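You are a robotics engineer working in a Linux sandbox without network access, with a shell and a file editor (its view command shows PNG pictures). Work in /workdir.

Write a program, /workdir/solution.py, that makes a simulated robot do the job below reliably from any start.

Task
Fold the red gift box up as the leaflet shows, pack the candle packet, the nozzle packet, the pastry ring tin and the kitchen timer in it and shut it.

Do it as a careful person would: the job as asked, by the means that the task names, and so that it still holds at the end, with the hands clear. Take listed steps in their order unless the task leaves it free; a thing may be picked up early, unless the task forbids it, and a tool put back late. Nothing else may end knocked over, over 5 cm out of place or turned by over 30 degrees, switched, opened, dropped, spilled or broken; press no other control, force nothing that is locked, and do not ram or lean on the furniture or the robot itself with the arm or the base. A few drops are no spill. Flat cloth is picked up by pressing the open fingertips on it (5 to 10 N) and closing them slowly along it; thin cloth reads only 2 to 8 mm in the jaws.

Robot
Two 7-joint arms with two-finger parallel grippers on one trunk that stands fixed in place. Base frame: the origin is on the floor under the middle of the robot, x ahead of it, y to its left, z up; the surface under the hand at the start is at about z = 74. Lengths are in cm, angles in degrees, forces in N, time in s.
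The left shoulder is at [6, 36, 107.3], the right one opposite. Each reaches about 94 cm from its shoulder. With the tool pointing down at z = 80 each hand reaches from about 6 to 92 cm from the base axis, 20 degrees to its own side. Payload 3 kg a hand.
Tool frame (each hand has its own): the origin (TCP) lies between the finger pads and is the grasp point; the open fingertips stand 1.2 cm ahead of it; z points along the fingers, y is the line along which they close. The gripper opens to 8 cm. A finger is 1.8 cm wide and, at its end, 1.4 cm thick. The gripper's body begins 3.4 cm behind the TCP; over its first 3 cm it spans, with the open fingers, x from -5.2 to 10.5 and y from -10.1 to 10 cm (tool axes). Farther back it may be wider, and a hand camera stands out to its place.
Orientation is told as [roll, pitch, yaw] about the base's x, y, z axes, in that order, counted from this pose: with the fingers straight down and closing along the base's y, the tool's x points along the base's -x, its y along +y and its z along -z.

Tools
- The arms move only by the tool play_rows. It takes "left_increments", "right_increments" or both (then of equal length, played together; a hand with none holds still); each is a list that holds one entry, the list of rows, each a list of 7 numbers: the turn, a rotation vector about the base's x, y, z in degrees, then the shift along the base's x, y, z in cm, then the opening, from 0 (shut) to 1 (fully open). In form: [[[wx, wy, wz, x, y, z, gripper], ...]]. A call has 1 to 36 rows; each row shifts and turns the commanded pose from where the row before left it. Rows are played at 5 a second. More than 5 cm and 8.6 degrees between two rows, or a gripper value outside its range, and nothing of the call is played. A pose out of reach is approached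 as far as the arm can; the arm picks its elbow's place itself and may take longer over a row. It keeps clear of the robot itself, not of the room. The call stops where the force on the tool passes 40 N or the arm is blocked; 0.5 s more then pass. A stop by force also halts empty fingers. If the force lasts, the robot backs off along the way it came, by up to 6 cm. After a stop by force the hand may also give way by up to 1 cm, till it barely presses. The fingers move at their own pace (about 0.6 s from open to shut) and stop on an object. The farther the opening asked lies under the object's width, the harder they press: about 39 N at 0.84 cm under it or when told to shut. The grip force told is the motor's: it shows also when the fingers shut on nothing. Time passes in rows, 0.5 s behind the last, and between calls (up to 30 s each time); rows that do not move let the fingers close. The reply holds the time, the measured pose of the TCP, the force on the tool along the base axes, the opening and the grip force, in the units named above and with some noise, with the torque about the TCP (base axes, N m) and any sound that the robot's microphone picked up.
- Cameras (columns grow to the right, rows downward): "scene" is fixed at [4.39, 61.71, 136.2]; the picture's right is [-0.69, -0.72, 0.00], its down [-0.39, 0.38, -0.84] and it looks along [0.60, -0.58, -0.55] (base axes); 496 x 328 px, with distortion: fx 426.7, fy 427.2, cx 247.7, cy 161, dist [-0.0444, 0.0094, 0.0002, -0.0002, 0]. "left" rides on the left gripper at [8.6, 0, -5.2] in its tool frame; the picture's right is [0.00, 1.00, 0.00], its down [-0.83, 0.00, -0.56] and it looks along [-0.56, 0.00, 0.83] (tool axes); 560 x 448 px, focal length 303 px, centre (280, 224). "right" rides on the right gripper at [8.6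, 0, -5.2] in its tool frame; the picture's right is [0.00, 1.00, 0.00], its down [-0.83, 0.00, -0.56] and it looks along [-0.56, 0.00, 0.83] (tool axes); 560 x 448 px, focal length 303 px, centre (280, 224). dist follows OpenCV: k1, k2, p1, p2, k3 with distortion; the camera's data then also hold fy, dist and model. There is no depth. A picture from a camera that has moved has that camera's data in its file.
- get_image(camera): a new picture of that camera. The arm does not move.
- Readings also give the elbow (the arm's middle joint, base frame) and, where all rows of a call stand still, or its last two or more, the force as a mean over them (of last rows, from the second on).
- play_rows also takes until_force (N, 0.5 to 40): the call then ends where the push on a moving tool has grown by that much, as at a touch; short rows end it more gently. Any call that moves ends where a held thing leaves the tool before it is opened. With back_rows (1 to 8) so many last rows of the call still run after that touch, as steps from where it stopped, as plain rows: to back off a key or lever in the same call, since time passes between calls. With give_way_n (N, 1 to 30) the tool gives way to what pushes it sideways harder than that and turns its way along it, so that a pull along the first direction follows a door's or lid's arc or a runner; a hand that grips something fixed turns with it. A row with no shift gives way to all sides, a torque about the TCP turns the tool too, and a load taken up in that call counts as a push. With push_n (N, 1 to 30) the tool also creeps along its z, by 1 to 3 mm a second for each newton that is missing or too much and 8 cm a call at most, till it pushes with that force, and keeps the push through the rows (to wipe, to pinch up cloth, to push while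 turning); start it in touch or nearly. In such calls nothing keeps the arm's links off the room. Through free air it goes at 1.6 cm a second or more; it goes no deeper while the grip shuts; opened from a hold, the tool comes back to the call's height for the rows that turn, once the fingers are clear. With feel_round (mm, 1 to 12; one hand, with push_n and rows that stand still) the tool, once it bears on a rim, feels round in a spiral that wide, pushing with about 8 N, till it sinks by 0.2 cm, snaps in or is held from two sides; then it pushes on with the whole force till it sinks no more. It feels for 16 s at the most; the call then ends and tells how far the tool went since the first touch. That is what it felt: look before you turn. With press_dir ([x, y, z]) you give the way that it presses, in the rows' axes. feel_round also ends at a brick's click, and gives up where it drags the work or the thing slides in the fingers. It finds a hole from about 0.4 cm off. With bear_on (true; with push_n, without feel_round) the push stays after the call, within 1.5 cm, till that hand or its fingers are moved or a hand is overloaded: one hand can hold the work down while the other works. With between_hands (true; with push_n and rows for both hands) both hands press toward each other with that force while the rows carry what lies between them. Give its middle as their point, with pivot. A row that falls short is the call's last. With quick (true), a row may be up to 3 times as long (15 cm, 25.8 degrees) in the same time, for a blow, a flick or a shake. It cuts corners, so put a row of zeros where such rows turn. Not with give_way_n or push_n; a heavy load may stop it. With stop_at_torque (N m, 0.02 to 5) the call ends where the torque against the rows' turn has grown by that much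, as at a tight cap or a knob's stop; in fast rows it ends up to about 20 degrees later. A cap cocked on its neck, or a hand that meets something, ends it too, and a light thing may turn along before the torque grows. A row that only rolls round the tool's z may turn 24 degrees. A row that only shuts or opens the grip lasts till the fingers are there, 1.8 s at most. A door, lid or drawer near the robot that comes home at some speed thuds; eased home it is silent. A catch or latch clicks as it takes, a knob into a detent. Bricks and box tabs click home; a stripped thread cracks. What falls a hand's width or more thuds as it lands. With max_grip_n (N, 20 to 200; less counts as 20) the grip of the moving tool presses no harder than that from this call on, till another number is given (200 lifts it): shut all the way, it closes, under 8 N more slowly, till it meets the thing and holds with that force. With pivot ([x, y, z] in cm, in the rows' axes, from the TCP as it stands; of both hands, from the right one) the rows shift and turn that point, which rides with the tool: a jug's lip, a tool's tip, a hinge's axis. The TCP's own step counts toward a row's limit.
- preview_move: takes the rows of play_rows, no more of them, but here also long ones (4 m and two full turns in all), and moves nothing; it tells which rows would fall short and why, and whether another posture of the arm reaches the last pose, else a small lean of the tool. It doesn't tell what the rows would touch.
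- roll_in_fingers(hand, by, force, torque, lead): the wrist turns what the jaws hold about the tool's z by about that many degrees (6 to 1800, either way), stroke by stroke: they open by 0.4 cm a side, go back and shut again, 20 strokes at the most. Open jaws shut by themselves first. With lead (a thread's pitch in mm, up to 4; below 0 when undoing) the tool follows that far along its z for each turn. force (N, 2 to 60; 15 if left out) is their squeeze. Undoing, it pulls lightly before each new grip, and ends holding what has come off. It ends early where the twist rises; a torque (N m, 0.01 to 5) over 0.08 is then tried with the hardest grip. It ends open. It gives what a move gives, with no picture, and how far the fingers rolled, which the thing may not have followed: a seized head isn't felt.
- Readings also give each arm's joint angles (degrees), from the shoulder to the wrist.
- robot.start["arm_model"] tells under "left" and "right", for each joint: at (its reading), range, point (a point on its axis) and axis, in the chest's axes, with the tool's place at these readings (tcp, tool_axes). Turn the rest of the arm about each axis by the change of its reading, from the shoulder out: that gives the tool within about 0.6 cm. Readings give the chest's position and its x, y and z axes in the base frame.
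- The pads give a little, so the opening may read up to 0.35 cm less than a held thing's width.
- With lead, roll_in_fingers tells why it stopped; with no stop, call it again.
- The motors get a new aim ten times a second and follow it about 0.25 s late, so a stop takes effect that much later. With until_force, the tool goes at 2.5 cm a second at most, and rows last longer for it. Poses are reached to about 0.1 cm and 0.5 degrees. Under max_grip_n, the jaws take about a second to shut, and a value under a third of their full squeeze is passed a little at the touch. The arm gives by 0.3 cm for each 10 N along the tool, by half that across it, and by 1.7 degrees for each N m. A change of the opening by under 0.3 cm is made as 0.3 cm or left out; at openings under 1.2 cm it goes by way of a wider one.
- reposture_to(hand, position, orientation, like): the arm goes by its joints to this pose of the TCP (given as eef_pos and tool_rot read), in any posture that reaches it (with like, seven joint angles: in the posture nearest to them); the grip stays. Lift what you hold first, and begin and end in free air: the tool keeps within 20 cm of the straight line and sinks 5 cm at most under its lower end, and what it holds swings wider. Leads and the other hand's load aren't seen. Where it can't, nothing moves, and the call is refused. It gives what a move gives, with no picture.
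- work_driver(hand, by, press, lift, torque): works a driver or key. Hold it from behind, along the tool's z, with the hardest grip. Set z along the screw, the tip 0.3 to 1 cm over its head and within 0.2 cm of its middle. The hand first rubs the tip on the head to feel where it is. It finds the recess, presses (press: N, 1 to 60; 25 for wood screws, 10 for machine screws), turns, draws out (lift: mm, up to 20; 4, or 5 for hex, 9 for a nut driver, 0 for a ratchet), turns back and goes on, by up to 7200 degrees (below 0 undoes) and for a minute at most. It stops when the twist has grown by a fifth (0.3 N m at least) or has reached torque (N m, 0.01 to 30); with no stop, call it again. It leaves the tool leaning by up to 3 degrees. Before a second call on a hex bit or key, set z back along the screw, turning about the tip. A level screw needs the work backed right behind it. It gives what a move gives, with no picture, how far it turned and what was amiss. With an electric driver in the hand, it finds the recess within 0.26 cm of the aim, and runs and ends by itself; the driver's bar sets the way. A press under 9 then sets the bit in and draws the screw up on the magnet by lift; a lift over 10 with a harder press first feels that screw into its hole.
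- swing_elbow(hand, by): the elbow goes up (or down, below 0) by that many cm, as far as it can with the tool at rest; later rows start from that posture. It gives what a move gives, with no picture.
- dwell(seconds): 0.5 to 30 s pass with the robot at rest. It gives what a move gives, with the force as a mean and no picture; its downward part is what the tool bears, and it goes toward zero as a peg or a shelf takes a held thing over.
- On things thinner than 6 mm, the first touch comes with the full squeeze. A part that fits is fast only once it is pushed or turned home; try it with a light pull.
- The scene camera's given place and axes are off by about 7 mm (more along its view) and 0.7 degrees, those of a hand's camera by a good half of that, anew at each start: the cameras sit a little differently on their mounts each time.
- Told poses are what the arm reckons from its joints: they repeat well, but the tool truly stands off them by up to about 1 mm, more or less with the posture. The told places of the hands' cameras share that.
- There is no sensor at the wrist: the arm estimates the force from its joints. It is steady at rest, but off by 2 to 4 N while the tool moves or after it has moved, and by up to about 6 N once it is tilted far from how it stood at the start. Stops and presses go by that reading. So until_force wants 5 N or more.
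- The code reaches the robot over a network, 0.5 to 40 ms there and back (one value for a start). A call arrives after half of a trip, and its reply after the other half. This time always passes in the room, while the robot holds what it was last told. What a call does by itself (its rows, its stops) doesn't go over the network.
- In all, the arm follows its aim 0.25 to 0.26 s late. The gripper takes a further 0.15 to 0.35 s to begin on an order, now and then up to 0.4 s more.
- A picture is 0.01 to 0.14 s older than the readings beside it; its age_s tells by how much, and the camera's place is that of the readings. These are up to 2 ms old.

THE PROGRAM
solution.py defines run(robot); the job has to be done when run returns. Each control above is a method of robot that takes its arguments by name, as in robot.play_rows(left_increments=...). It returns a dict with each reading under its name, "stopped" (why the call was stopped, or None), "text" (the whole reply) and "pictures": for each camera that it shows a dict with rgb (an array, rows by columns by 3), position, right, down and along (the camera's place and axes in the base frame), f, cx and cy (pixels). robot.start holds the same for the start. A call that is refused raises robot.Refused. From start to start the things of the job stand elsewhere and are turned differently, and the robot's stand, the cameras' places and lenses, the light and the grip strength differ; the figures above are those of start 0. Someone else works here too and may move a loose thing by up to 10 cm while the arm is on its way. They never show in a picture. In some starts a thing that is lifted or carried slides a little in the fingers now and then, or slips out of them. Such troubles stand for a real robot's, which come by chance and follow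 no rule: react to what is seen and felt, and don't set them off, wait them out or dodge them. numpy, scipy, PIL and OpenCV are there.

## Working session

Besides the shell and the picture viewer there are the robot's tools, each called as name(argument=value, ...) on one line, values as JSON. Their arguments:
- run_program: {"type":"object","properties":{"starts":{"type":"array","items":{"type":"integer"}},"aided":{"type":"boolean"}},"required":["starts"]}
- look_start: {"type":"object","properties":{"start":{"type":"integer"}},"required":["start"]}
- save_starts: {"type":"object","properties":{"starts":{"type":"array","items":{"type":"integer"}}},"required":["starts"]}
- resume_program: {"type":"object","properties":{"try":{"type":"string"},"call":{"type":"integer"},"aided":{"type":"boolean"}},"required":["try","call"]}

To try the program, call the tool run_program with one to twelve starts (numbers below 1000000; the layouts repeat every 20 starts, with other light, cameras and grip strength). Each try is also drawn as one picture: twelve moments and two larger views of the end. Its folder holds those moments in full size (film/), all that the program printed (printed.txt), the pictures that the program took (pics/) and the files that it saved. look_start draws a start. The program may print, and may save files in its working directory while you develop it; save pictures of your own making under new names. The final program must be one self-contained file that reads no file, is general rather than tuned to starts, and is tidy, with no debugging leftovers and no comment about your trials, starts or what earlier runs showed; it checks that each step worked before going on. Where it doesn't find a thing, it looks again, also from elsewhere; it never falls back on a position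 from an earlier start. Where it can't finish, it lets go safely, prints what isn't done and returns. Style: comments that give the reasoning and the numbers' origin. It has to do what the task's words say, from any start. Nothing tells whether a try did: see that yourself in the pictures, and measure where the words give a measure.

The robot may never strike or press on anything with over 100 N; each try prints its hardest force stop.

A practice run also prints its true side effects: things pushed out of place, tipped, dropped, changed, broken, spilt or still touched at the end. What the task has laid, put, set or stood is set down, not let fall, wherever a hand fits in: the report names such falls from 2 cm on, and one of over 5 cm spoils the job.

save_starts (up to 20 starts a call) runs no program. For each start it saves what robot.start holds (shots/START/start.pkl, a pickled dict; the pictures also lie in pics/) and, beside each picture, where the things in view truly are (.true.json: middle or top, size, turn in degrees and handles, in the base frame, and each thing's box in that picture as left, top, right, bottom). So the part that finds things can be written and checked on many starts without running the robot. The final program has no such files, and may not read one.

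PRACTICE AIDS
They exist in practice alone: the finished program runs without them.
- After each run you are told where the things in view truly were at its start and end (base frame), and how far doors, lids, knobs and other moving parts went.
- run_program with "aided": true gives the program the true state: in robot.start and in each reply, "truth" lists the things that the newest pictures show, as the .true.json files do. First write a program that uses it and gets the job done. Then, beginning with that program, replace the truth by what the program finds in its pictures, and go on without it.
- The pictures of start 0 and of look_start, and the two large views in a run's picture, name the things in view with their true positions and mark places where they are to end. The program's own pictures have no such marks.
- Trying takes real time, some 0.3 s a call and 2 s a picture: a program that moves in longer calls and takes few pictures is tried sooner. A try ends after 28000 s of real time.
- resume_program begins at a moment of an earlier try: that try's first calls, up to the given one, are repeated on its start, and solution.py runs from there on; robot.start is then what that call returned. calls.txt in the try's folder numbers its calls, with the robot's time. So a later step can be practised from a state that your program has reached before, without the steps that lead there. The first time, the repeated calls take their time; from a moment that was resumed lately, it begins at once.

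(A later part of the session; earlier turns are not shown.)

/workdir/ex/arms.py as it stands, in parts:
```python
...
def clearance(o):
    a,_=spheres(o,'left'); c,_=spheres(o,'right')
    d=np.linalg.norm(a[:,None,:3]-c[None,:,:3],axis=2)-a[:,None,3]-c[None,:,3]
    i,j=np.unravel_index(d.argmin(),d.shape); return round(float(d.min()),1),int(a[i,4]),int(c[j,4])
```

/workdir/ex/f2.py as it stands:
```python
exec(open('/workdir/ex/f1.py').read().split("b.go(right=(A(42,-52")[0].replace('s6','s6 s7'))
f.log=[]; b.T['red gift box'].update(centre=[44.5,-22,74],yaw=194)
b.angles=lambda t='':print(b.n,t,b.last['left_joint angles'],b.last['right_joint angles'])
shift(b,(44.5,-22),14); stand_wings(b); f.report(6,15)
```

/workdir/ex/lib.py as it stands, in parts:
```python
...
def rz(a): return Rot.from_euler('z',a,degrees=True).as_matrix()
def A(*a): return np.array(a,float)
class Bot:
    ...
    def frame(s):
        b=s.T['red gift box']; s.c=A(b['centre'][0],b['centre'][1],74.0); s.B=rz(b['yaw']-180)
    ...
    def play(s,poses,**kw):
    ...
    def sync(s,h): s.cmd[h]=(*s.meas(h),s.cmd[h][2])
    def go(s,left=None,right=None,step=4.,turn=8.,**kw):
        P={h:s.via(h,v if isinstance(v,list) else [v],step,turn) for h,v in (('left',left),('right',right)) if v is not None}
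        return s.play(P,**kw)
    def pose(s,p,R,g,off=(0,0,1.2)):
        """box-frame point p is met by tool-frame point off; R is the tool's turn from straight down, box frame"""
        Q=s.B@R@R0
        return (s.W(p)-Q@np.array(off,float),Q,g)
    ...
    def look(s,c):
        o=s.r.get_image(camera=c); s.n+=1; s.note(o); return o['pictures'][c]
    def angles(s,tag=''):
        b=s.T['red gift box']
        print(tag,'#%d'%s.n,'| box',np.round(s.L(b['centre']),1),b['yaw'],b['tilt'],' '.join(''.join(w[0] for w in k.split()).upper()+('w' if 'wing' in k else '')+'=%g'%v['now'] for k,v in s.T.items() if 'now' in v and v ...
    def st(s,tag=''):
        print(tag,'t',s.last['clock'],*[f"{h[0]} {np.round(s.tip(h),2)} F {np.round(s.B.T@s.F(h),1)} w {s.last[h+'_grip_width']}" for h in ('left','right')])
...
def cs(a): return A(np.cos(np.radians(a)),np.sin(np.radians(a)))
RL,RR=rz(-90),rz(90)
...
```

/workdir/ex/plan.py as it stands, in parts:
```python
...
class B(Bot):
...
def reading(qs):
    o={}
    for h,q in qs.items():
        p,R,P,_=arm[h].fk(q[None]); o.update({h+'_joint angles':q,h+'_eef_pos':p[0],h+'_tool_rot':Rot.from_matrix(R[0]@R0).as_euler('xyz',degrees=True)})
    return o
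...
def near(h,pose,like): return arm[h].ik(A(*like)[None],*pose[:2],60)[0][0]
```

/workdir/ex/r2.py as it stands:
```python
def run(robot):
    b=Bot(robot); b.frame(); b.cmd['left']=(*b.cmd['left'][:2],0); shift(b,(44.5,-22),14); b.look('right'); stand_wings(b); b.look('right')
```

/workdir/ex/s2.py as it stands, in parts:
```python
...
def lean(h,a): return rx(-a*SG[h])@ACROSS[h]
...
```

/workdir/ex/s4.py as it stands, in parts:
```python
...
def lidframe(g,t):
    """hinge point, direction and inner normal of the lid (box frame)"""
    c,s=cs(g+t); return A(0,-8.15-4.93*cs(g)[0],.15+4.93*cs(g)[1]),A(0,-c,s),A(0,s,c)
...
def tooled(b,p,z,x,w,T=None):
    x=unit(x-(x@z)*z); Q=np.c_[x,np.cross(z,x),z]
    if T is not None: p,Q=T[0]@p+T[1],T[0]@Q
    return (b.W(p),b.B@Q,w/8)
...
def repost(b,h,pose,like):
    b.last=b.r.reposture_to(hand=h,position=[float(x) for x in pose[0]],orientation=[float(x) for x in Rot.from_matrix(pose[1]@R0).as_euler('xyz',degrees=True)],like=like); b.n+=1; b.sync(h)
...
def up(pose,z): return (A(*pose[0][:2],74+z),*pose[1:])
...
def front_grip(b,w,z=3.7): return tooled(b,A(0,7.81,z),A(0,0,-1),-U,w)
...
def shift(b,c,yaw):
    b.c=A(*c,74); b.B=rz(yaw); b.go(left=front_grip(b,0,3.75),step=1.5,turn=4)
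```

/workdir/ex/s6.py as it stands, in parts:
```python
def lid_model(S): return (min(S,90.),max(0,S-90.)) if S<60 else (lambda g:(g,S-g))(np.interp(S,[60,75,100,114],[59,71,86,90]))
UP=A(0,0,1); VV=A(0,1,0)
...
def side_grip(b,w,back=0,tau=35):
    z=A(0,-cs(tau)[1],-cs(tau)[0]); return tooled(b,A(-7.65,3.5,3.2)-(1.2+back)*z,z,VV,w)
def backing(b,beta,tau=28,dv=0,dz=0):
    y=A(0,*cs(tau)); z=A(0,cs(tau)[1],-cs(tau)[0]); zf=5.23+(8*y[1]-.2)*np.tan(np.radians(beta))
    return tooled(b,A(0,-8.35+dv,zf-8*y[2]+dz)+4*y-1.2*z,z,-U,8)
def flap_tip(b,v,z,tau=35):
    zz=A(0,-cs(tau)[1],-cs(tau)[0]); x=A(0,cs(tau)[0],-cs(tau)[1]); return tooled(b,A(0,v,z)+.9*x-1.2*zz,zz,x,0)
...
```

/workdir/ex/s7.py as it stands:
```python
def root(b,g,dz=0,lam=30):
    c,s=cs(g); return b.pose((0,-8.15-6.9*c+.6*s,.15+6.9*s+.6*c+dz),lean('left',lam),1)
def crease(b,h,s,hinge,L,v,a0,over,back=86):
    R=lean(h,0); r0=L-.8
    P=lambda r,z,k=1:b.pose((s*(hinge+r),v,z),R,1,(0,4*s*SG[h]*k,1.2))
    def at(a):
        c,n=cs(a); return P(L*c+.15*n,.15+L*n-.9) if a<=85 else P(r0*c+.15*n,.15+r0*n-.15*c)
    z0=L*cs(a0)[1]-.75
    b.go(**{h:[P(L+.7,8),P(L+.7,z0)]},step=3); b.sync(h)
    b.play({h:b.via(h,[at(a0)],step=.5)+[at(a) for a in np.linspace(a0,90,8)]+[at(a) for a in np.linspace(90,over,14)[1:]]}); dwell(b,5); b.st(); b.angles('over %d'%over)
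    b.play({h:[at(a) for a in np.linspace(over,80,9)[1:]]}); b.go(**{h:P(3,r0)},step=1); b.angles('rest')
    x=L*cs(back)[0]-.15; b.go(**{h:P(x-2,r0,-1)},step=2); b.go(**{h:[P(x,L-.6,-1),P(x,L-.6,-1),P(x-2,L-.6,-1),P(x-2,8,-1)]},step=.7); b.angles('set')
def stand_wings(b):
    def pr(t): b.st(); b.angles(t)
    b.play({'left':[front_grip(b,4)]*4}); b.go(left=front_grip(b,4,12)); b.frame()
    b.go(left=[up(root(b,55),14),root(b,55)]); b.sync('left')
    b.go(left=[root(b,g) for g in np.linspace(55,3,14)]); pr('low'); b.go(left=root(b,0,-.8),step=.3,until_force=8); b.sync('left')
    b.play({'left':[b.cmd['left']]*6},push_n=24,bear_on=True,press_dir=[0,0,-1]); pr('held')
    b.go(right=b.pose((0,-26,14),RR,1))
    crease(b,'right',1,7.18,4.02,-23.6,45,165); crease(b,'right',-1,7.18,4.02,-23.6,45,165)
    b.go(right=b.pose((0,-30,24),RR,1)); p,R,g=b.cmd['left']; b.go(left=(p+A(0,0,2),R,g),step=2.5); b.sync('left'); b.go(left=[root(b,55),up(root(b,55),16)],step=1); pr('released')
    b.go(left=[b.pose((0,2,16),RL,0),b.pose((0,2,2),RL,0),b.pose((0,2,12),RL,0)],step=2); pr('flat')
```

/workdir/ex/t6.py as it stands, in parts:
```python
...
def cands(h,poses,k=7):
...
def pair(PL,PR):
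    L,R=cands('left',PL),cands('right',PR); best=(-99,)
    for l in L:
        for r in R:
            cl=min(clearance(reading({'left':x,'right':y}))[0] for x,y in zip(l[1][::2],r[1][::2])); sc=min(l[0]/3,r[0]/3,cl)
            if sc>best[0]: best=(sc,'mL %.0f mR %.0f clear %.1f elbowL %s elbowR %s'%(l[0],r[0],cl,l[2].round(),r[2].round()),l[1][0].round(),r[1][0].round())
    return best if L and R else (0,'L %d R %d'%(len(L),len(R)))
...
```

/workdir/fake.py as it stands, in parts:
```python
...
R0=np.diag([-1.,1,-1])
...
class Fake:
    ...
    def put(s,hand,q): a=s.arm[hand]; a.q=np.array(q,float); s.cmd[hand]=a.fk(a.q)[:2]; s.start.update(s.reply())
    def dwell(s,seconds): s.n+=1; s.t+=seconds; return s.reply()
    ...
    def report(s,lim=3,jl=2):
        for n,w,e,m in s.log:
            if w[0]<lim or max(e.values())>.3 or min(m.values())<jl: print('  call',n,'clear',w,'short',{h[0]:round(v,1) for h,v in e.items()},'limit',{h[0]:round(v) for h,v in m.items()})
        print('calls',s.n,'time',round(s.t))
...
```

```bash
cd /workdir && cat ex/f1.py && cat > ex/t9.py <<'E'
exec(open('/workdir/ex/t6.py').read().split("if __name__")[0]); exec(open('/workdir/ex/s6.py').read()); exec(open('/workdir/ex/s7.py').read())
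b=B((44.5,-22),14)
PR=[b.pose((0,-26,26),RR,1)]+[b.pose((u,-23.6,3),RR,1) for u in (16,7,0,-7,-16)]
ql=near('left',root(b,0),[-40,30,-10,110,10,60,-60])
for l in cands('left',[root(b,55),root(b,25),root(b,0)]):
    print('L',l[0].round(),l[1][-1].round(),l[2].round())
    for r in cands('right',PR)[:7]:
        print('     R',r[0].round(),r[1][0].round(),r[2].round(),min(clearance(reading({'left':l[1][-1],'right':y})) for y in r[1]))
    break
E
python ex/t9.py; python ex/f2.py | tail -30
```

```text
import fake,sys
exec(''.join(open('/workdir/ex/%s.py'%f).read()+'\n' for f in 'lib arms s2 s3 s4 s5 s6'.split()))
f=fake.Fake(9); f.put('left',[51.3,47.6,-0.8,96.0,0.6,36.4,50.5]); f.put('right',[95.0,-60.9,-111.1,134.6,-59.4,44.2,-63.0])
b=Bot(f); b.st=lambda *a:0; b.angles=lambda *a:0; b.T['red gift box'].update(centre=[53.7,-23.5,74],yaw=180)
b.T['left lid wing']={'now':50}; b.T['back wall']={'now':34}; b.T['lid']={'now':-1}
back_up(b,(47,-27),20); hold_front(b); b.go(right=(A(36,-45,102),rz(12)@R0,1)); shift(b,(44.5,-27),12); wings(b); b.go(right=b.pose((-12,-16,30),rz(0),1))
b.go(right=(A(42,-52,106),R0,1)); shift(b,(52,-24),-22); b.go(left=front_grip(b,4,16)); f.log=[]
b.T['red gift box'].update(centre=[52,-24,74],yaw=158)
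b.angles=lambda t='':print(b.n,t,b.last['left_joint angles'],b.last['right_joint angles'])
b.go(left=b.pose((-12,0,30),rz(0),1)); repost(b,'left',side_grip(b,3,16),[44,43,6,103,60,31,-116]); repost(b,'right',up(fork(b,14,dv=-7),24),[7,49,-53,125,81,92,13]); b.T['lid flap']={'now':50}; close1(b); b.T['back wall']={'now':90}; b.T['lid']={'now':62}; close2(b); f.report(5,15)
L 29.0 [ 58.  70.   4.  64.  18.  18. -33.] [ 23.  10. 118.]
     R 14.0 [ 73. -61. -75. 135. -59.  80. -75.] [  6. -64. 125.] (0.9, 11, 11)
     R 14.0 [  80.   57. -105.  135.   56.   77. -159.] [ 18. -12. 126.] (-3.0, 5, 3)
     R 13.0 [-103.   72.  106.  134.  -66.   89.  -71.] [  7. -66. 119.] (0.9, 11, 11)
     R 13.0 [-104.  -69.   74.  134.   64.   86. -164.] [ 20. -10. 121.] (-7.7, 5, 3)
     R 13.0 [ 69. -50. -75. 136. -52.  72. -80.] [  5. -60. 129.] (0.9, 11, 11)
     R 13.0 [ -94.  -43.   74.  136.   46.   66. -152.] [ 15. -17. 132.] (0.8, 6, 5)
     R 12.0 [ 65. -40. -73. 137. -43.  65. -86.] [  5. -56. 133.] (0.9, 11, 11)
  CLEAR 59 (0.6, 6, 5)
  CLEAR 60 (-0.9, 6, 5)
61 over 165 [42.9, 74.5, 24.2, 62.5, -24.9, 19.2, -10.1] [23.5, 28.1, -27.2, 141.5, 44.1, 18.0, -147.6]
  CLEAR 62 (0.2, 6, 5)
  CLEAR 63 (0.7, 6, 5)
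63 rest [42.9, 74.5, 24.2, 62.5, -24.9, 19.2, -10.1] [24.8, 19.4, -30.9, 152.4, 42.6, 14.6, -150.3]
  CLEAR 64 (1.8, 6, 5)
65 set [42.9, 74.5, 24.2, 62.5, -24.9, 19.2, -10.1] [41.6, 4.6, -55.9, 161.3, 13.5, 16.5, -131.1]
68 released [34.7, 50.6, 28.8, 85.2, -23.6, 21.7, -7.4] [43.9, -10.9, -61.6, 137.0, -12.7, 48.9, -112.9]
69 flat [32.3, 39.6, 27.4, 96.3, -22.6, 49.6, -6.8] [43.9, -10.9, -61.6, 137.0, -12.7, 48.9, -112.9]
  call 44 clear (15.8, 6, 8) short {'l': np.float64(0.0)} limit {'l': 47, 'r': 15}
  call 45 clear (19.0, 6, 8) short {'l': np.float64(0.0)} limit {'l': 48, 'r': 15}
  call 46 clear (17.5, 6, 8) short {'l': np.float64(0.0)} limit {'l': 48, 'r': 15}
  call 47 clear (11.7, 6, 8) short {'l': np.float64(0.0)} limit {'l': 39, 'r': 15}
  call 48 clear (13.7, 6, 8) short {'l': np.float64(0.0)} limit {'l': 26, 'r': 15}
  call 49 clear (15.0, 6, 8) short {'l': np.float64(0.0)} limit {'l': 24, 'r': 15}
  call 50 clear (15.4, 6, 8) short {'l': np.float64(0.0)} limit {'l': 24, 'r': 15}
  call 52 clear (2.2, 6, 5) short {'r': np.float64(0.0)} limit {'l': 24, 'r': 32}
  call 53 clear (-1.0, 6, 5) short {'r': np.float64(0.0)} limit {'l': 24, 'r': 33}
  call 55 clear (-0.7, 6, 5) short {'r': np.float64(0.0)} limit {'l': 24, 'r': 33}
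  call 56 clear (1.1, 6, 5) short {'r': np.float64(0.0)} limit {'l': 24, 'r': 39}
  call 57 clear (2.5, 6, 5) short {'r': np.float64(0.0)} limit {'l': 24, 'r': 44}
  call 58 clear (3.4, 6, 5) short {'r': np.float64(0.0)} limit {'l': 24, 'r': 45}
  call 59 clear (0.6, 6, 5) short {'r': np.float64(0.0)} limit {'l': 24, 'r': 15}
  call 60 clear (-0.9, 6, 5) short {'r': np.float64(0.0)} limit {'l': 24, 'r': 21}
  call 62 clear (-0.8, 6, 5) short {'r': np.float64(0.0)} limit {'l': 24, 'r': 25}
  call 63 clear (0.3, 6, 5) short {'r': np.float64(0.0)} limit {'l': 24, 'r': 22}
  call 64 clear (1.2, 6, 5) short {'r': np.float64(0.0)} limit {'l': 24, 'r': 17}
  call 65 clear (2.0, 6, 5) short {'r': np.float64(0.0)} limit {'l': 24, 'r': 13}
calls 69 time 165
```

```bash
cd /workdir && sed -i 's/R=lean(h,0); r0=L-.8/R=lean(h,10); r0=L-.8/' ex/s7.py && sed -i 's/    b.go(right=b.pose((0,-26,14),RR,1))/    b.go(right=b.pose((0,-26,14),lean("right",10),1))/' ex/s7.py && python - <<'E'
s=open('/workdir/ex/s7.py').read()
s=s.replace("    b.play({'left':[front_grip(b,4)]*4});","    repost(b,'right',b.pose((4,-30,28),lean('right',10),1),[65,-40,-73,137,-43,65,-86]); b.play({'left':[front_grip(b,4)]*4});")
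open('/workdir/ex/s7.py','w').write(s)
E
python ex/f2.py | tail -22
```

```text
57 rest [42.9, 74.5, 24.2, 62.5, -24.9, 19.2, -10.1] [106.0, -51.9, -121.5, 127.2, -56.2, 43.0, -80.2]
59 set [42.9, 74.5, 24.2, 62.5, -24.9, 19.2, -10.1] [106.1, -50.4, -115.8, 123.3, -50.5, 48.8, -81.9]
  CLEAR 61 (2.0, 11, 11)
62 over 165 [42.9, 74.5, 24.2, 62.5, -24.9, 19.2, -10.1] [99.3, -49.3, -123.7, 136.2, -61.5, 37.5, -79.4]
64 rest [42.9, 74.5, 24.2, 62.5, -24.9, 19.2, -10.1] [86.7, -42.6, -118.4, 146.7, -60.8, 35.2, -82.9]
66 set [42.9, 74.5, 24.2, 62.5, -24.9, 19.2, -10.1] [69.3, -37.5, -102.7, 153.8, -53.0, 38.4, -89.6]
69 released [34.7, 50.6, 28.8, 85.2, -23.6, 21.7, -7.4] [65.9, -34.7, -80.3, 134.7, -40.6, 59.4, -92.7]
70 flat [32.3, 39.6, 27.4, 96.3, -22.6, 49.6, -6.8] [65.9, -34.7, -80.3, 134.7, -40.6, 59.4, -92.7]
  call 44 clear (15.8, 6, 8) short {'l': np.float64(0.0)} limit {'l': 47, 'r': 15}
  call 53 clear (5.4, 11, 8) short {'r': np.float64(0.0)} limit {'l': 24, 'r': 39}
  call 54 clear (2.0, 11, 11) short {'r': np.float64(0.0)} limit {'l': 24, 'r': 38}
  call 56 clear (2.1, 11, 11) short {'r': np.float64(0.0)} limit {'l': 24, 'r': 38}
  call 57 clear (4.1, 11, 11) short {'r': np.float64(0.0)} limit {'l': 24, 'r': 43}
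  call 58 clear (5.6, 11, 8) short {'r': np.float64(0.0)} limit {'l': 24, 'r': 42}
  call 59 clear (5.8, 11, 8) short {'r': np.float64(0.0)} limit {'l': 24, 'r': 42}
  call 60 clear (5.1, 11, 11) short {'r': np.float64(0.0)} limit {'l': 24, 'r': 22}
  call 61 clear (2.0, 11, 11) short {'r': np.float64(0.0)} limit {'l': 24, 'r': 26}
  call 63 clear (2.1, 11, 11) short {'r': np.float64(0.0)} limit {'l': 24, 'r': 30}
  call 64 clear (4.1, 11, 11) short {'r': np.float64(0.0)} limit {'l': 24, 'r': 27}
  call 65 clear (5.6, 11, 8) short {'r': np.float64(0.0)} limit {'l': 24, 'r': 23}
  call 66 clear (5.8, 11, 8) short {'r': np.float64(0.0)} limit {'l': 24, 'r': 20}
calls 70 time 166
```

```bash
cd /workdir && sed -i "s/lean(h,10); r0/lean(h,13); r0/" ex/s7.py && sh mk.sh ex/s2.py ex/s3.py ex/s4.py ex/s5.py ex/s6.py ex/s7.py ex/r2.py
```

```text
(no output)
```

resume_program(try="044_start9", call=167, aided=true)

```text
start 9: the program ran to its end; ended at 432 s after 29 calls; force stops 0; side effects: none; picture: runs/052_start9/film.png
truly, at the start (base frame, cm): red gift box middle [51.3, -20.3, 74.1], turned 175.0 degrees; candle packet middle [52.9, 28.6, 75.4], turned -85.0 degrees; red gift box inside top [51.3, -20.5, 74.3], turned 175.0 degrees; nozzle packet middle [46.8, 14.3, 75.4], turned -80.0 degrees; pastry ring tin middle [45.2, 27.7, 75.4], turned -173.0 degrees; kitchen timer middle [54.5, 15.2, 75.4], turned -173.0 degrees; white goods tray middle [50.0, 21.2, 74.6], turned -173.0 degrees; red gift box right side middle [41.2, -19.4, 74.1], turned to -0.0 degrees (shut 90.0, open 0.0); red gift box back wall middle [50.4, -30.9, 74.1], turned to -0.0 degrees (shut 90.0, open 0.0); red gift box left side middle [61.4, -21.2,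 74.1], turned to -0.0 degrees (shut 90.0, open 0.0); red gift box front wall middle [52.2, -9.7, 74.1], turned to -0.0 degrees (shut 90.0, open 0.0); red gift box right back ear middle [40.3, -30.0, 74.1], turned to 0.0 degrees (shut 90.0, open 0.0); red gift box wall top middle [52.5, -6.9, 74.1], turned to -0.0 degrees (shut 90.0, open 0.0); red gift box right front ear middle [42.2, -8.7, 74.1], turned to -0.0 degrees (shut 90.0, open 0.0); red gift box left back ear middle [60.5, -31.7, 74.1], turned to 0.0 degrees (shut 90.0, open 0.0); red gift box left front ear middle [62.3, -10.5, 74.1], turned to -0.0 degrees (shut 90.0, open 0.0)
truly, at the end (base frame, cm): red gift box middle [44.7, -22.2, 74.1], turned -166.0 degrees; candle packet middle [52.9, 28.6, 75.4], turned -85.0 degrees; red gift box inside top [44.7, -22.3, 74.3], turned -166.0 degrees; nozzle packet middle [46.8, 14.3, 75.4], turned -80.0 degrees; pastry ring tin middle [45.2, 27.7, 75.4], turned -173.0 degrees; kitchen timer middle [54.5, 15.2, 75.4], turned -173.0 degrees; red gift box wall top middle [42.7, -14.6, 79.1], turned to 83.1 degrees (shut 90.0, open 0.0); red gift box inner wall middle [42.8, -14.9, 76.7], turned to 96.0 degrees (shut 90.0, open 0.0); red gift box front wall middle [42.6, -14.3, 76.6], turned to 89.5 degrees (shut 90.0, open 0.0); red gift box right front ear middle [38.1, -15.8, 76.7], turned to 89.6 degrees (shut 90.0, open 0.0); red gift box left front ear middle [47.3, -13.4, 76.7], turned to 89.6 degrees (shut 90.0, open 0.0); red gift box right side middle [37.2, -24.1, 76.6], turned to 88.9 degrees (shut 90.0, open 0.0); red gift box left side middle [52.1, -20.3, 76.6], turned to 88.9 degrees (shut 90.0, open 0.0); red gift box right back ear middle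 [41.8, -31.0, 76.6], turned to 88.8 degrees (shut 90.0, open 0.0); red gift box left back ear middle [51.5, -28.9, 76.6], turned to 81.6 degrees (shut 90.0, open 0.0); red gift box back wall middle [47.3, -32.4, 74.8], turned to 14.8 degrees (shut 90.0, open 0.0)
truly, parts that move: red gift box right side turns from 90 (shut) to 0 (open) degrees: -0 at the start, -0 to 89 on the way, 88.9 at the end; red gift box back wall turns from 90 (shut) to 0 (open) degrees: -0 at the start, -0 to 33.4 on the way, 14.8 at the end; red gift box left side turns from 90 (shut) to 0 (open) degrees: -0 at the start, -0 to 88.9 on the way, 88.9 at the end; red gift box front wall turns from 90 (shut) to 0 (open) degrees: -0 at the start, -0 to 89.6 on the way, 89.5 at the end; red gift box right back ear turns from 90 (shut) to 0 (open) degrees: 0 at the start, 0 to 88.9 on the way, 88.8 at the end; red gift box wall top turns from 90 (shut) to 0 (open) degrees: -0 at the start, -0 to 83.5 on the way, 83.1 at the end; red gift box right front ear turns from 90 (shut) to 0 (open) degrees: -0 at the start, -0 to 89.6 on the way, 89.6 at the end; red gift box left back ear turns from 90 (shut) to 0 (open) degrees: 0 at the start, 0 to 83.8 on the way, 81.6 at the end
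 t 376.2 l [  0.   -15.03   1.11] F [3.9 0.1 1.4] w 7.95 r [  3.92 -29.97  28.04] F [-0.4 -0.1  0.6] w 7.99
low #7 | box [ 0.  -0.4  2.5] -166.0 17 IW=96 FW=89.5 WT=83.1 RFE=89.6 RS=89 LS=88.9 RBE=88.9 LBE=81.7 BW=20.5 RLWw=50 LF=50 L=-1.2 LLWw=49.9
 t 379.3 l [  0.04 -15.11   0.71] F [-4.   7.1 24.5] w 7.95 r [  3.87 -29.92  28.07] F [-0.6  0.4  0.7] w 7.99
held #9 | box [ 0.  -0.2  1.7] -166.0 11 IW=96 FW=89.5 WT=83.1 RFE=89.6 RS=89 LS=88.9 RBE=88.9 LBE=81.6 BW=10.7 RLWw=50 LF=50 LLWw=49.9
  CLEAR 12 (2.4, 11, 11)
 t 394.1 l [  0.04 -15.15   0.68] F [-2.5  3.6 22.4] w 7.95 r [  0.71 -23.64   2.01] F [10.6 -0.5 20. ] w 7.99
over 165 #13 | box [ 0.  -0.3  1.6] -166.0 11 IW=96 FW=89.5 WT=83.1 RFE=89.6 RS=89 LS=88.9 RBE=88.8 LBE=81.6 BW=10.5 RLWw=50 LF=50 LLWw=146.3
rest #15 | box [ 0.  -0.3  1.6] -166.0 10 IW=96 FW=89.5 WT=83.1 RFE=89.6 RS=89 LS=88.9 RBE=88.8 LBE=81.6 BW=10.2 RLWw=50 LF=50 LLWw=85.2
set #17 | box [ 0.  -0.3  1.6] -166.0 10 IW=96 FW=89.5 WT=83.1 RFE=89.6 RS=89 LS=88.9 RBE=88.8 LBE=81.6 BW=10.2 RLWw=50 LF=50 LLWw=85.2
  CLEAR 19 (2.3, 11, 11)
 t 414.6 l [  0.19 -15.13   0.71] F [ 1.6  5.8 24.9] w 7.75 r [ -0.04 -23.79   1.25] F [-0.8 -2.2  2.7] w 7.99
over 165 #20 | box [ 0.  -0.3  1.6] -166.0 10 IW=96 FW=89.5 WT=83.1 RFE=89.6 RS=89 LS=88.9 RBE=88.8 LBE=81.6 BW=10.2 RLWw=166.1 LF=50 LLWw=85.2
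rest #22 | box [ 0.  -0.3  1.6] -166.0 10 IW=96 FW=89.5 WT=83.1 RFE=89.6 RS=89 LS=88.9 RBE=88.8 LBE=81.6 BW=10.2 RLWw=163.6 LF=50 LLWw=85.2
set #24 | box [ 0.  -0.3  1.6] -166.0 10 IW=96 FW=89.5 WT=83.1 RFE=89.6 RS=88.9 LS=88.9 RBE=88.8 LBE=81.6 BW=10.2 RLWw=163.3 LF=50 LLWw=85.2
 t 428.2 l [  0.01 -11.6   15.  ] F [ 3.1 -2.3 -1.4] w 7.95 r [  0.01 -30.11  23.97] F [-0.9  0.6  0.7] w 7.99
released #27 | box [ 0.  -0.2  0.1] -166.0 0 IW=96 FW=89.5 WT=83.1 RFE=89.6 RS=88.9 LS=88.9 RBE=88.8 LBE=81.6 BW=14.8 RLWw=97 LF=50 LLWw=85.2
 t 432.5 l [-0.02  2.   11.95] F [-0.2 -1.1 -0.6] w 0.0 r [  0.02 -30.13  23.97] F [-0.8 -0.1 -0.1] w 7.99
flat #28 | box [ 0.  -0.2  0.1] -166.0 0 IW=96 FW=89.5 WT=83.1 RFE=89.6 RS=88.9 LS=88.9 RBE=88.8 LBE=81.6 BW=14.8 RLWw=97 LF=50 LLWw=85.2
```

View /workdir/runs/052_start9/film.png

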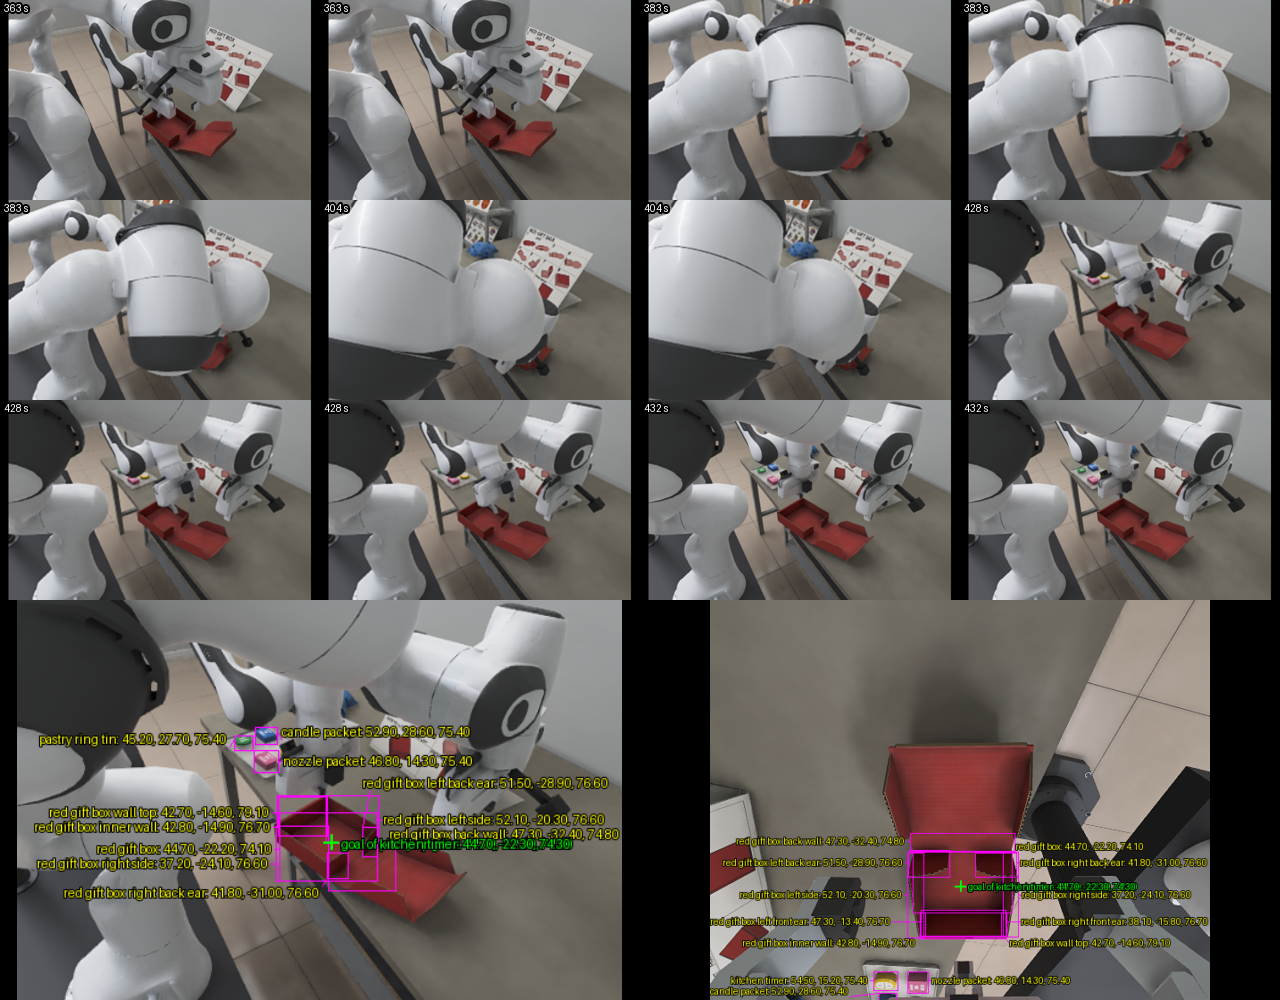

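```bash
cd /workdir
cat > ex/s8.py <<'E'
def lid_tip(b,S,a,tau,spin=0,w=0,dv=0,dz=0):
    """closed fingertip on the lid's outer face"""
    H,e,n=lidframe(*lid_model(S)); z=A(0,cs(tau)[1],-cs(tau)[0]); x=A(0,cs(tau)[0],cs(tau)[1])
    k=np.tanh(8*(x@n))
    return tooled(b,H+a*e-.15*n-.9*k*x-1.2*z+A(0,dv,dz),z,x,0)
def close3(b):
    def pr(t): b.st(); b.angles(t)
    b.go(left=[b.pose((-12,6,26),rz(0),.4)]); repost(b,'left',side_grip(b,3,16),[44,43,6,103,60,31,-116])
    b.go(left=[side_grip(b,3,14),side_grip(b,3,5),side_grip(b,3)],step=3); b.sync('left'); b.play({'left':[side_grip(b,0)]*3})
    repost(b,'right',up(lid_tip(b,8,17,52,dv=-7),24),[7,49,-53,125,81,92,13])
    b.go(right=[lid_tip(b,8,13,52,dv=-7),lid_tip(b,8,13,52)]); pr('under')
    b.go(right=[lid_tip(b,x,13,52) for x in np.linspace(8,124,26)]); pr('top')
    b.go(right=[lid_tip(b,124,13.5,25),lid_tip(b,124,15.0,5),flap_root(b,124)],step=.7,turn=5); pr('on flap')
    b.play({'left':[side_grip(b,3)]*4}); b.go(left=side_grip(b,3,12)); pr('let go')
    for SS in (np.linspace(124,136,8),np.linspace(136,148,8),np.linspace(148,159,8)):
        b.go(right=[flap_root(b,S) for S in SS]); pr('S %d'%SS[-1])
def flap_root(b,S):
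    H,e,n=lidframe(*lid_model(S)); return tooled(b,H+15.28*e+(.15+1.2)*UP,-UP,VV,0)
E
cat > ex/r3.py <<'E'
def run(robot):
    b=Bot(robot); b.look('right'); b.frame()
    b.go(right=(A(42,-52,106),rz(60)@R0,1)); b.go(left=[up(front_grip(b,4),14),front_grip(b,4,9),front_grip(b,4)],step=3); b.sync('left'); b.play({'left':[front_grip(b,0)]*3})
    shift(b,(52,-24),-22); b.play({'left':[front_grip(b,4)]*4}); b.go(left=front_grip(b,4,16))
    close3(b)
E
cat > ex/f3.py <<'E'
import fake,sys
exec(''.join(open('/workdir/ex/%s.py'%f).read()+'\n' for f in ('lib arms s2 s3 s4 s5 s6 s7 s8 '+sys.argv[1]).split()))
f=fake.Fake(9); f.put('left',[32.3, 39.6, 27.4, 96.3, -22.6, 49.6, -6.8]); f.put('right',[65.9, -34.7, -80.3, 134.7, -40.6, 59.4, -92.7])
for t in f.truth:
    if t['name']=='red gift box': t.update(centre=[44.7,-22.2,74],yaw=194)
Bot.st=lambda *a:0; Bot.angles=lambda b,t='':print(b.n,t,b.last['left_joint angles'],b.last['right_joint angles'])
run(f); f.report(5,12)
E
python ex/f3.py r3
```

```text
13 under [44.0, 43.3, 6.2, 103.3, 60.1, 31.4, -116.1] [13.9, 41.1, -49.5, 140.1, 84.3, 82.8, 7.6]
14 top [44.0, 43.3, 6.2, 103.3, 60.1, 31.4, -116.1] [57.0, 6.1, -56.1, 148.0, 90.6, 50.9, 37.3]
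  CLEAR 15 (0.3, 5, 8)
15 on flap [44.0, 43.3, 6.2, 103.3, 60.1, 31.4, -116.1] [-81.2, -7.3, 96.8, 140.7, 11.5, 39.1, 118.7]
  CLEAR 16 (0.3, 5, 8)
  CLEAR 17 (0.9, 5, 5)
17 let go [40.6, 27.7, 1.9, 113.1, 54.8, 39.9, -113.3] [-81.2, -7.3, 96.8, 140.7, 11.5, 39.1, 118.7]
  CLEAR 18 (-2.9, 5, 5)
18 S 136 [40.6, 27.7, 1.9, 113.1, 54.8, 39.9, -113.3] [-93.9, -15.2, 112.4, 137.7, 22.9, 38.7, 113.0]
  CLEAR 19 (-5.1, 5, 5)
19 S 148 [40.6, 27.7, 1.9, 113.1, 54.8, 39.9, -113.3] [-100.3, -21.2, 120.9, 134.9, 30.5, 37.8, 109.5]
  CLEAR 20 (-5.8, 5, 5)
20 S 159 [40.6, 27.7, 1.9, 113.1, 54.8, 39.9, -113.3] [-104.7, -26.0, 127.1, 132.8, 36.1, 36.5, 107.0]
  call 15 clear (0.3, 5, 8) short {'r': np.float64(0.0)} limit {'l': 56, 'r': 0}
  call 16 clear (0.3, 5, 8) short {'l': np.float64(0.0)} limit {'l': 56, 'r': 0}
  call 17 clear (-0.4, 5, 5) short {'l': np.float64(0.0)} limit {'l': 61, 'r': 0}
  call 18 clear (-2.9, 5, 5) short {'r': np.float64(0.0)} limit {'l': 61, 'r': 0}
  call 19 clear (-5.1, 5, 5) short {'r': np.float64(0.0)} limit {'l': 61, 'r': 6}
  call 20 clear (-5.8, 5, 5) short {'r': np.float64(0.0)} limit {'l': 61, 'r': 9}
calls 20 time 41
```

```bash
cd /workdir && cat > ex/s8.py <<'E'
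def finger(b,p,tau,w,k=1.,u=0):
    """right hand, jaws in the v-z plane, leaning back by tau; p is met by the front finger's end, k from its pad (0) to its back (1)"""
    y=A(0,*cs(tau)); z=A(0,cs(tau)[1],-cs(tau)[0])
    return tooled(b,p+u*U-(w/2+1.4*k)*y-1.2*z,z,-U,w)
def lifter(b,S,dv=0,tau=30):
    H,e,n=lidframe(*lid_model(S)); z=A(0,cs(tau)[1],-cs(tau)[0]); C=H+15.28*e-.15*n+A(0,dv,0)
    if S<=60: return finger(b,C+np.interp(S,[34,55],[.7,1.5])*z,tau,0)
    return finger(b,C-1.5*e,tau,np.interp(S,[70,110],[0,8]))
def on_lid(b,S,a,tau,k=1.):
    H,e,n=lidframe(*lid_model(S)); return finger(b,H+a*e-.15*n,tau,8,k)
def flap_root(b,S):
    H,e,n=lidframe(*lid_model(S)); return finger(b,H+15.28*e+.15*UP,0,8,.5)
def close3(b,ql,qr):
    def pr(t): b.st(); b.angles(t)
    b.go(left=[b.pose((-12,6,26),rz(0),.4)]); repost(b,'left',side_grip(b,3,16),ql)
    b.go(left=[side_grip(b,3,14),side_grip(b,3,5),side_grip(b,3)],step=3); b.sync('left'); b.play({'left':[side_grip(b,0)]*3})
    repost(b,'right',up(lifter(b,14,dv=-5),24),qr)
    b.go(right=[lifter(b,14,dv=-5),lifter(b,14,dv=-1)]); pr('under')
    b.go(right=[lifter(b,x) for x in np.linspace(14,70,14)]); pr('70')
    b.go(right=[lifter(b,x) for x in np.linspace(70,124,14)]); pr('top')
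    b.go(right=[on_lid(b,124,14.5,10),on_lid(b,124,15.2,0),flap_root(b,124)],step=.7,turn=5); pr('on flap')
    b.play({'left':[side_grip(b,3)]*4}); b.go(left=[side_grip(b,3,5),flap_tip(b,20,10)]); pr('let go')
    for SS in (np.linspace(124,136,8),np.linspace(136,148,8),np.linspace(148,159,8)):
        b.go(right=[flap_root(b,S) for S in SS]); pr('S %d'%SS[-1])
    b.go(right=[on_lid(b,160,15,10),on_lid(b,160,11,20),on_lid(b,160,8,28,0),backing(b,19,dv=-.4),backing(b,18)],step=.6,turn=3); pr('backing')
def close4(b):
    def pr(t): b.st(); b.angles(t)
    b.go(left=[flap_tip(b,12,8)]); b.sync('left')
    b.go(left=[flap_tip(b,10.5,7.6),flap_tip(b,8.5,6.9),flap_tip(b,6.8,6.7)],step=.4); pr('flap in')
    b.go(right=backing(b,12),left=flap_tip(b,6.95,6.45),step=.15); pr('12')
    b.go(left=[flap_tip(b,9,6.8),flap_tip(b,12,12)],step=1); pr('left off')
    b.go(right=backing(b,-3),step=.2,until_force=25); pr('down'); print(b.last['text'][:200]); dwell(b,4); b.sync('right')
    p,R,g=b.cmd['right']; b.go(right=(p+b.B@A(0,-2,5),R,g),step=1); pr('free'); dwell(b,10); pr('later')
E
cat > ex/t9.py <<'E'
exec(open('/workdir/ex/t6.py').read().split("if __name__")[0]); exec(open('/workdir/ex/s6.py').read()); exec(open('/workdir/ex/s8.py').read())
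for c in ((52,-20),(50,-10)):
  for yaw in (-60,-40,-20,0,20):
    b=B(c,yaw); PR=[lifter(b,S) for S in (14,40,70,100,124)]+[flap_root(b,124)]*2+[flap_root(b,140),flap_root(b,159)]+[backing(b,18)]*2
    PL=[side_grip(b,0)]*7+[flap_tip(b,20,10)]*2+[flap_tip(b,6.8,6.7)]*2
    print(c,yaw,*pair(PL,PR))
E
python ex/t9.py
```

```text
(52, -20) -60 0 L 0 R 0
(52, -20) -40 0 L 7 R 0
(52, -20) -20 5.2 mL 49 mR 19 clear 5.2 elbowL [ 32.  26. 124.] elbowR [ -2. -67. 116.] [ 11.  48.  38. 114.  25.  16. -98.] [  62.  -68. -115.  150.  -69.   39.   28.]
(52, -20) 0 5.2 mL 35 mR 36 clear 5.2 elbowL [ 36.  29. 119.] elbowR [ 33. -23. 121.] [  3.  58.  41. 113. -61.   2.  -6.] [ 40.  59. -67. 125.  82.  84. -76.]
(52, -20) 20 5.2 mL 36 mR 36 clear 5.2 elbowL [  4.   5. 119.] elbowR [ 23. -61. 118.] [106.  60. -51. 109. 117.  36. -92.] [-69.  62.  56. 105. -30.  59. -20.]
(50, -10) -60 0 L 7 R 0
(50, -10) -40 0 L 7 R 0
(50, -10) -20 4.328736716868747 mL 42 mR 13 clear 5.2 elbowL [ 34.  36. 124.] elbowR [ 21. -14. 127.] [-13.  48.  50. 132.   2.  10. -88.] [ 74.  48. -74. 158. 102.  72. -65.]
(50, -10) 0 5.2 mL 32 mR 32 clear 5.2 elbowL [ 37.  43. 115.] elbowR [ 27. -16. 122.] [-25.  67.  55. 125. -96.  14.   9.] [ 58.  56. -69. 136.  89.  81. -71.]
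(50, -10) 20 5.2 mL 23 mR 42 clear 5.2 elbowL [ 38.  43. 111.] elbowR [ 32. -22. 122.] [ -25.   76.   63.  125. -123.   31.   49.] [ 42.  54. -56. 112.  72.  79. -73.]
```

```bash
cd /workdir && cat > ex/r3.py <<'E'
def run(robot):
    b=Bot(robot); b.look('right'); b.frame()
    b.go(right=(A(42,-52,106),rz(30)@R0,1)); b.go(left=[up(front_grip(b,4),14),front_grip(b,4,9),front_grip(b,4)],step=3); b.sync('left'); b.play({'left':[front_grip(b,0)]*3})
    shift(b,(52,-20),5); b.play({'left':[front_grip(b,4)]*4}); b.go(left=front_grip(b,4,16))
    close3(b,[44,43,6,103,60,31,-116],[-69,62,56,105,-30,59,-20]); close4(b)
E
python ex/f3.py r3
```

```text
13 under [46.6, 40.7, 11.3, 109.1, 87.9, 10.2, -116.9] [-82.8, 54.3, 56.9, 123.4, -28.0, 45.4, -13.5]
14 70 [46.6, 40.7, 11.3, 109.1, 87.9, 10.2, -116.9] [-91.6, 41.8, 81.4, 137.3, -17.4, 45.5, -1.4]
15 top [46.6, 40.7, 11.3, 109.1, 87.9, 10.2, -116.9] [-76.2, 40.2, 76.2, 142.1, -17.2, 32.3, 7.6]
16 on flap [46.6, 40.7, 11.3, 109.1, 87.9, 10.2, -116.9] [-71.9, 12.9, 85.2, 140.1, -20.0, 40.5, 23.6]
18 let go [33.6, 21.6, 3.7, 129.2, 80.5, 24.3, -122.4] [-71.9, 12.9, 85.2, 140.1, -20.0, 40.5, 23.6]
19 S 136 [33.6, 21.6, 3.7, 129.2, 80.5, 24.3, -122.4] [-57.9, 15.7, 73.5, 139.5, -24.6, 38.6, 29.6]
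20 S 148 [33.6, 21.6, 3.7, 129.2, 80.5, 24.3, -122.4] [-47.6, 20.1, 64.5, 138.4, -31.2, 36.8, 36.4]
21 S 159 [33.6, 21.6, 3.7, 129.2, 80.5, 24.3, -122.4] [-40.1, 24.3, 57.6, 137.3, -37.2, 35.0, 41.9]
22 backing [33.6, 21.6, 3.7, 129.2, 80.5, 24.3, -122.4] [-63.5, 47.8, 59.8, 139.5, -33.1, 24.3, 15.6]
24 flap in [42.2, 37.0, 5.7, 110.3, 76.0, 18.4, -109.9] [-63.5, 47.8, 59.8, 139.5, -33.1, 24.3, 15.6]
25 12 [42.0, 37.2, 5.9, 110.3, 76.4, 18.3, -110.5] [-62.3, 48.4, 58.3, 139.1, -33.7, 23.5, 15.6]
26 left off [39.9, 25.3, 3.9, 120.8, 73.4, 21.9, -109.0] [-62.3, 48.4, 58.3, 139.1, -33.7, 23.5, 15.6]
27 down [39.9, 25.3, 3.9, 120.8, 73.4, 21.9, -109.0] [-59.6, 49.8, 54.9, 138.1, -35.1, 21.7, 15.7]

29 free [39.9, 25.3, 3.9, 120.8, 73.4, 21.9, -109.0] [-69.9, 46.5, 65.0, 140.2, -31.0, 28.5, 13.2]
30 later [39.9, 25.3, 3.9, 120.8, 73.4, 21.9, -109.0] [-69.9, 46.5, 65.0, 140.2, -31.0, 28.5, 13.2]
  call 16 clear (3.0, 5, 5) short {'r': np.float64(0.0)} limit {'l': 43, 'r': 32}
  call 17 clear (3.0, 5, 5) short {'l': np.float64(0.0)} limit {'l': 43, 'r': 34}
  call 18 clear (3.0, 5, 5) short {'l': np.float64(0.0)} limit {'l': 44, 'r': 34}
calls 30 time 74
```

```bash
cd /workdir && sed -i 's/on_lid(b,160,15,10),on_lid(b,160,11,20),on_lid(b,160,8,28,0)/on_lid(b,160,15,8),on_lid(b,160,8,12),on_lid(b,160,7.9,20),on_lid(b,160,6.5,28,0)/' ex/s8.py && sh mk.sh ex/s2.py ex/s3.py ex/s4.py ex/s5.py ex/s6.py ex/s7.py ex/s8.py ex/r3.py && tail -3 runs/052_start9/calls.txt
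```

```text
194 428.2 s play_rows
195 432.5 s play_rows
196 432.5 s get_image
```

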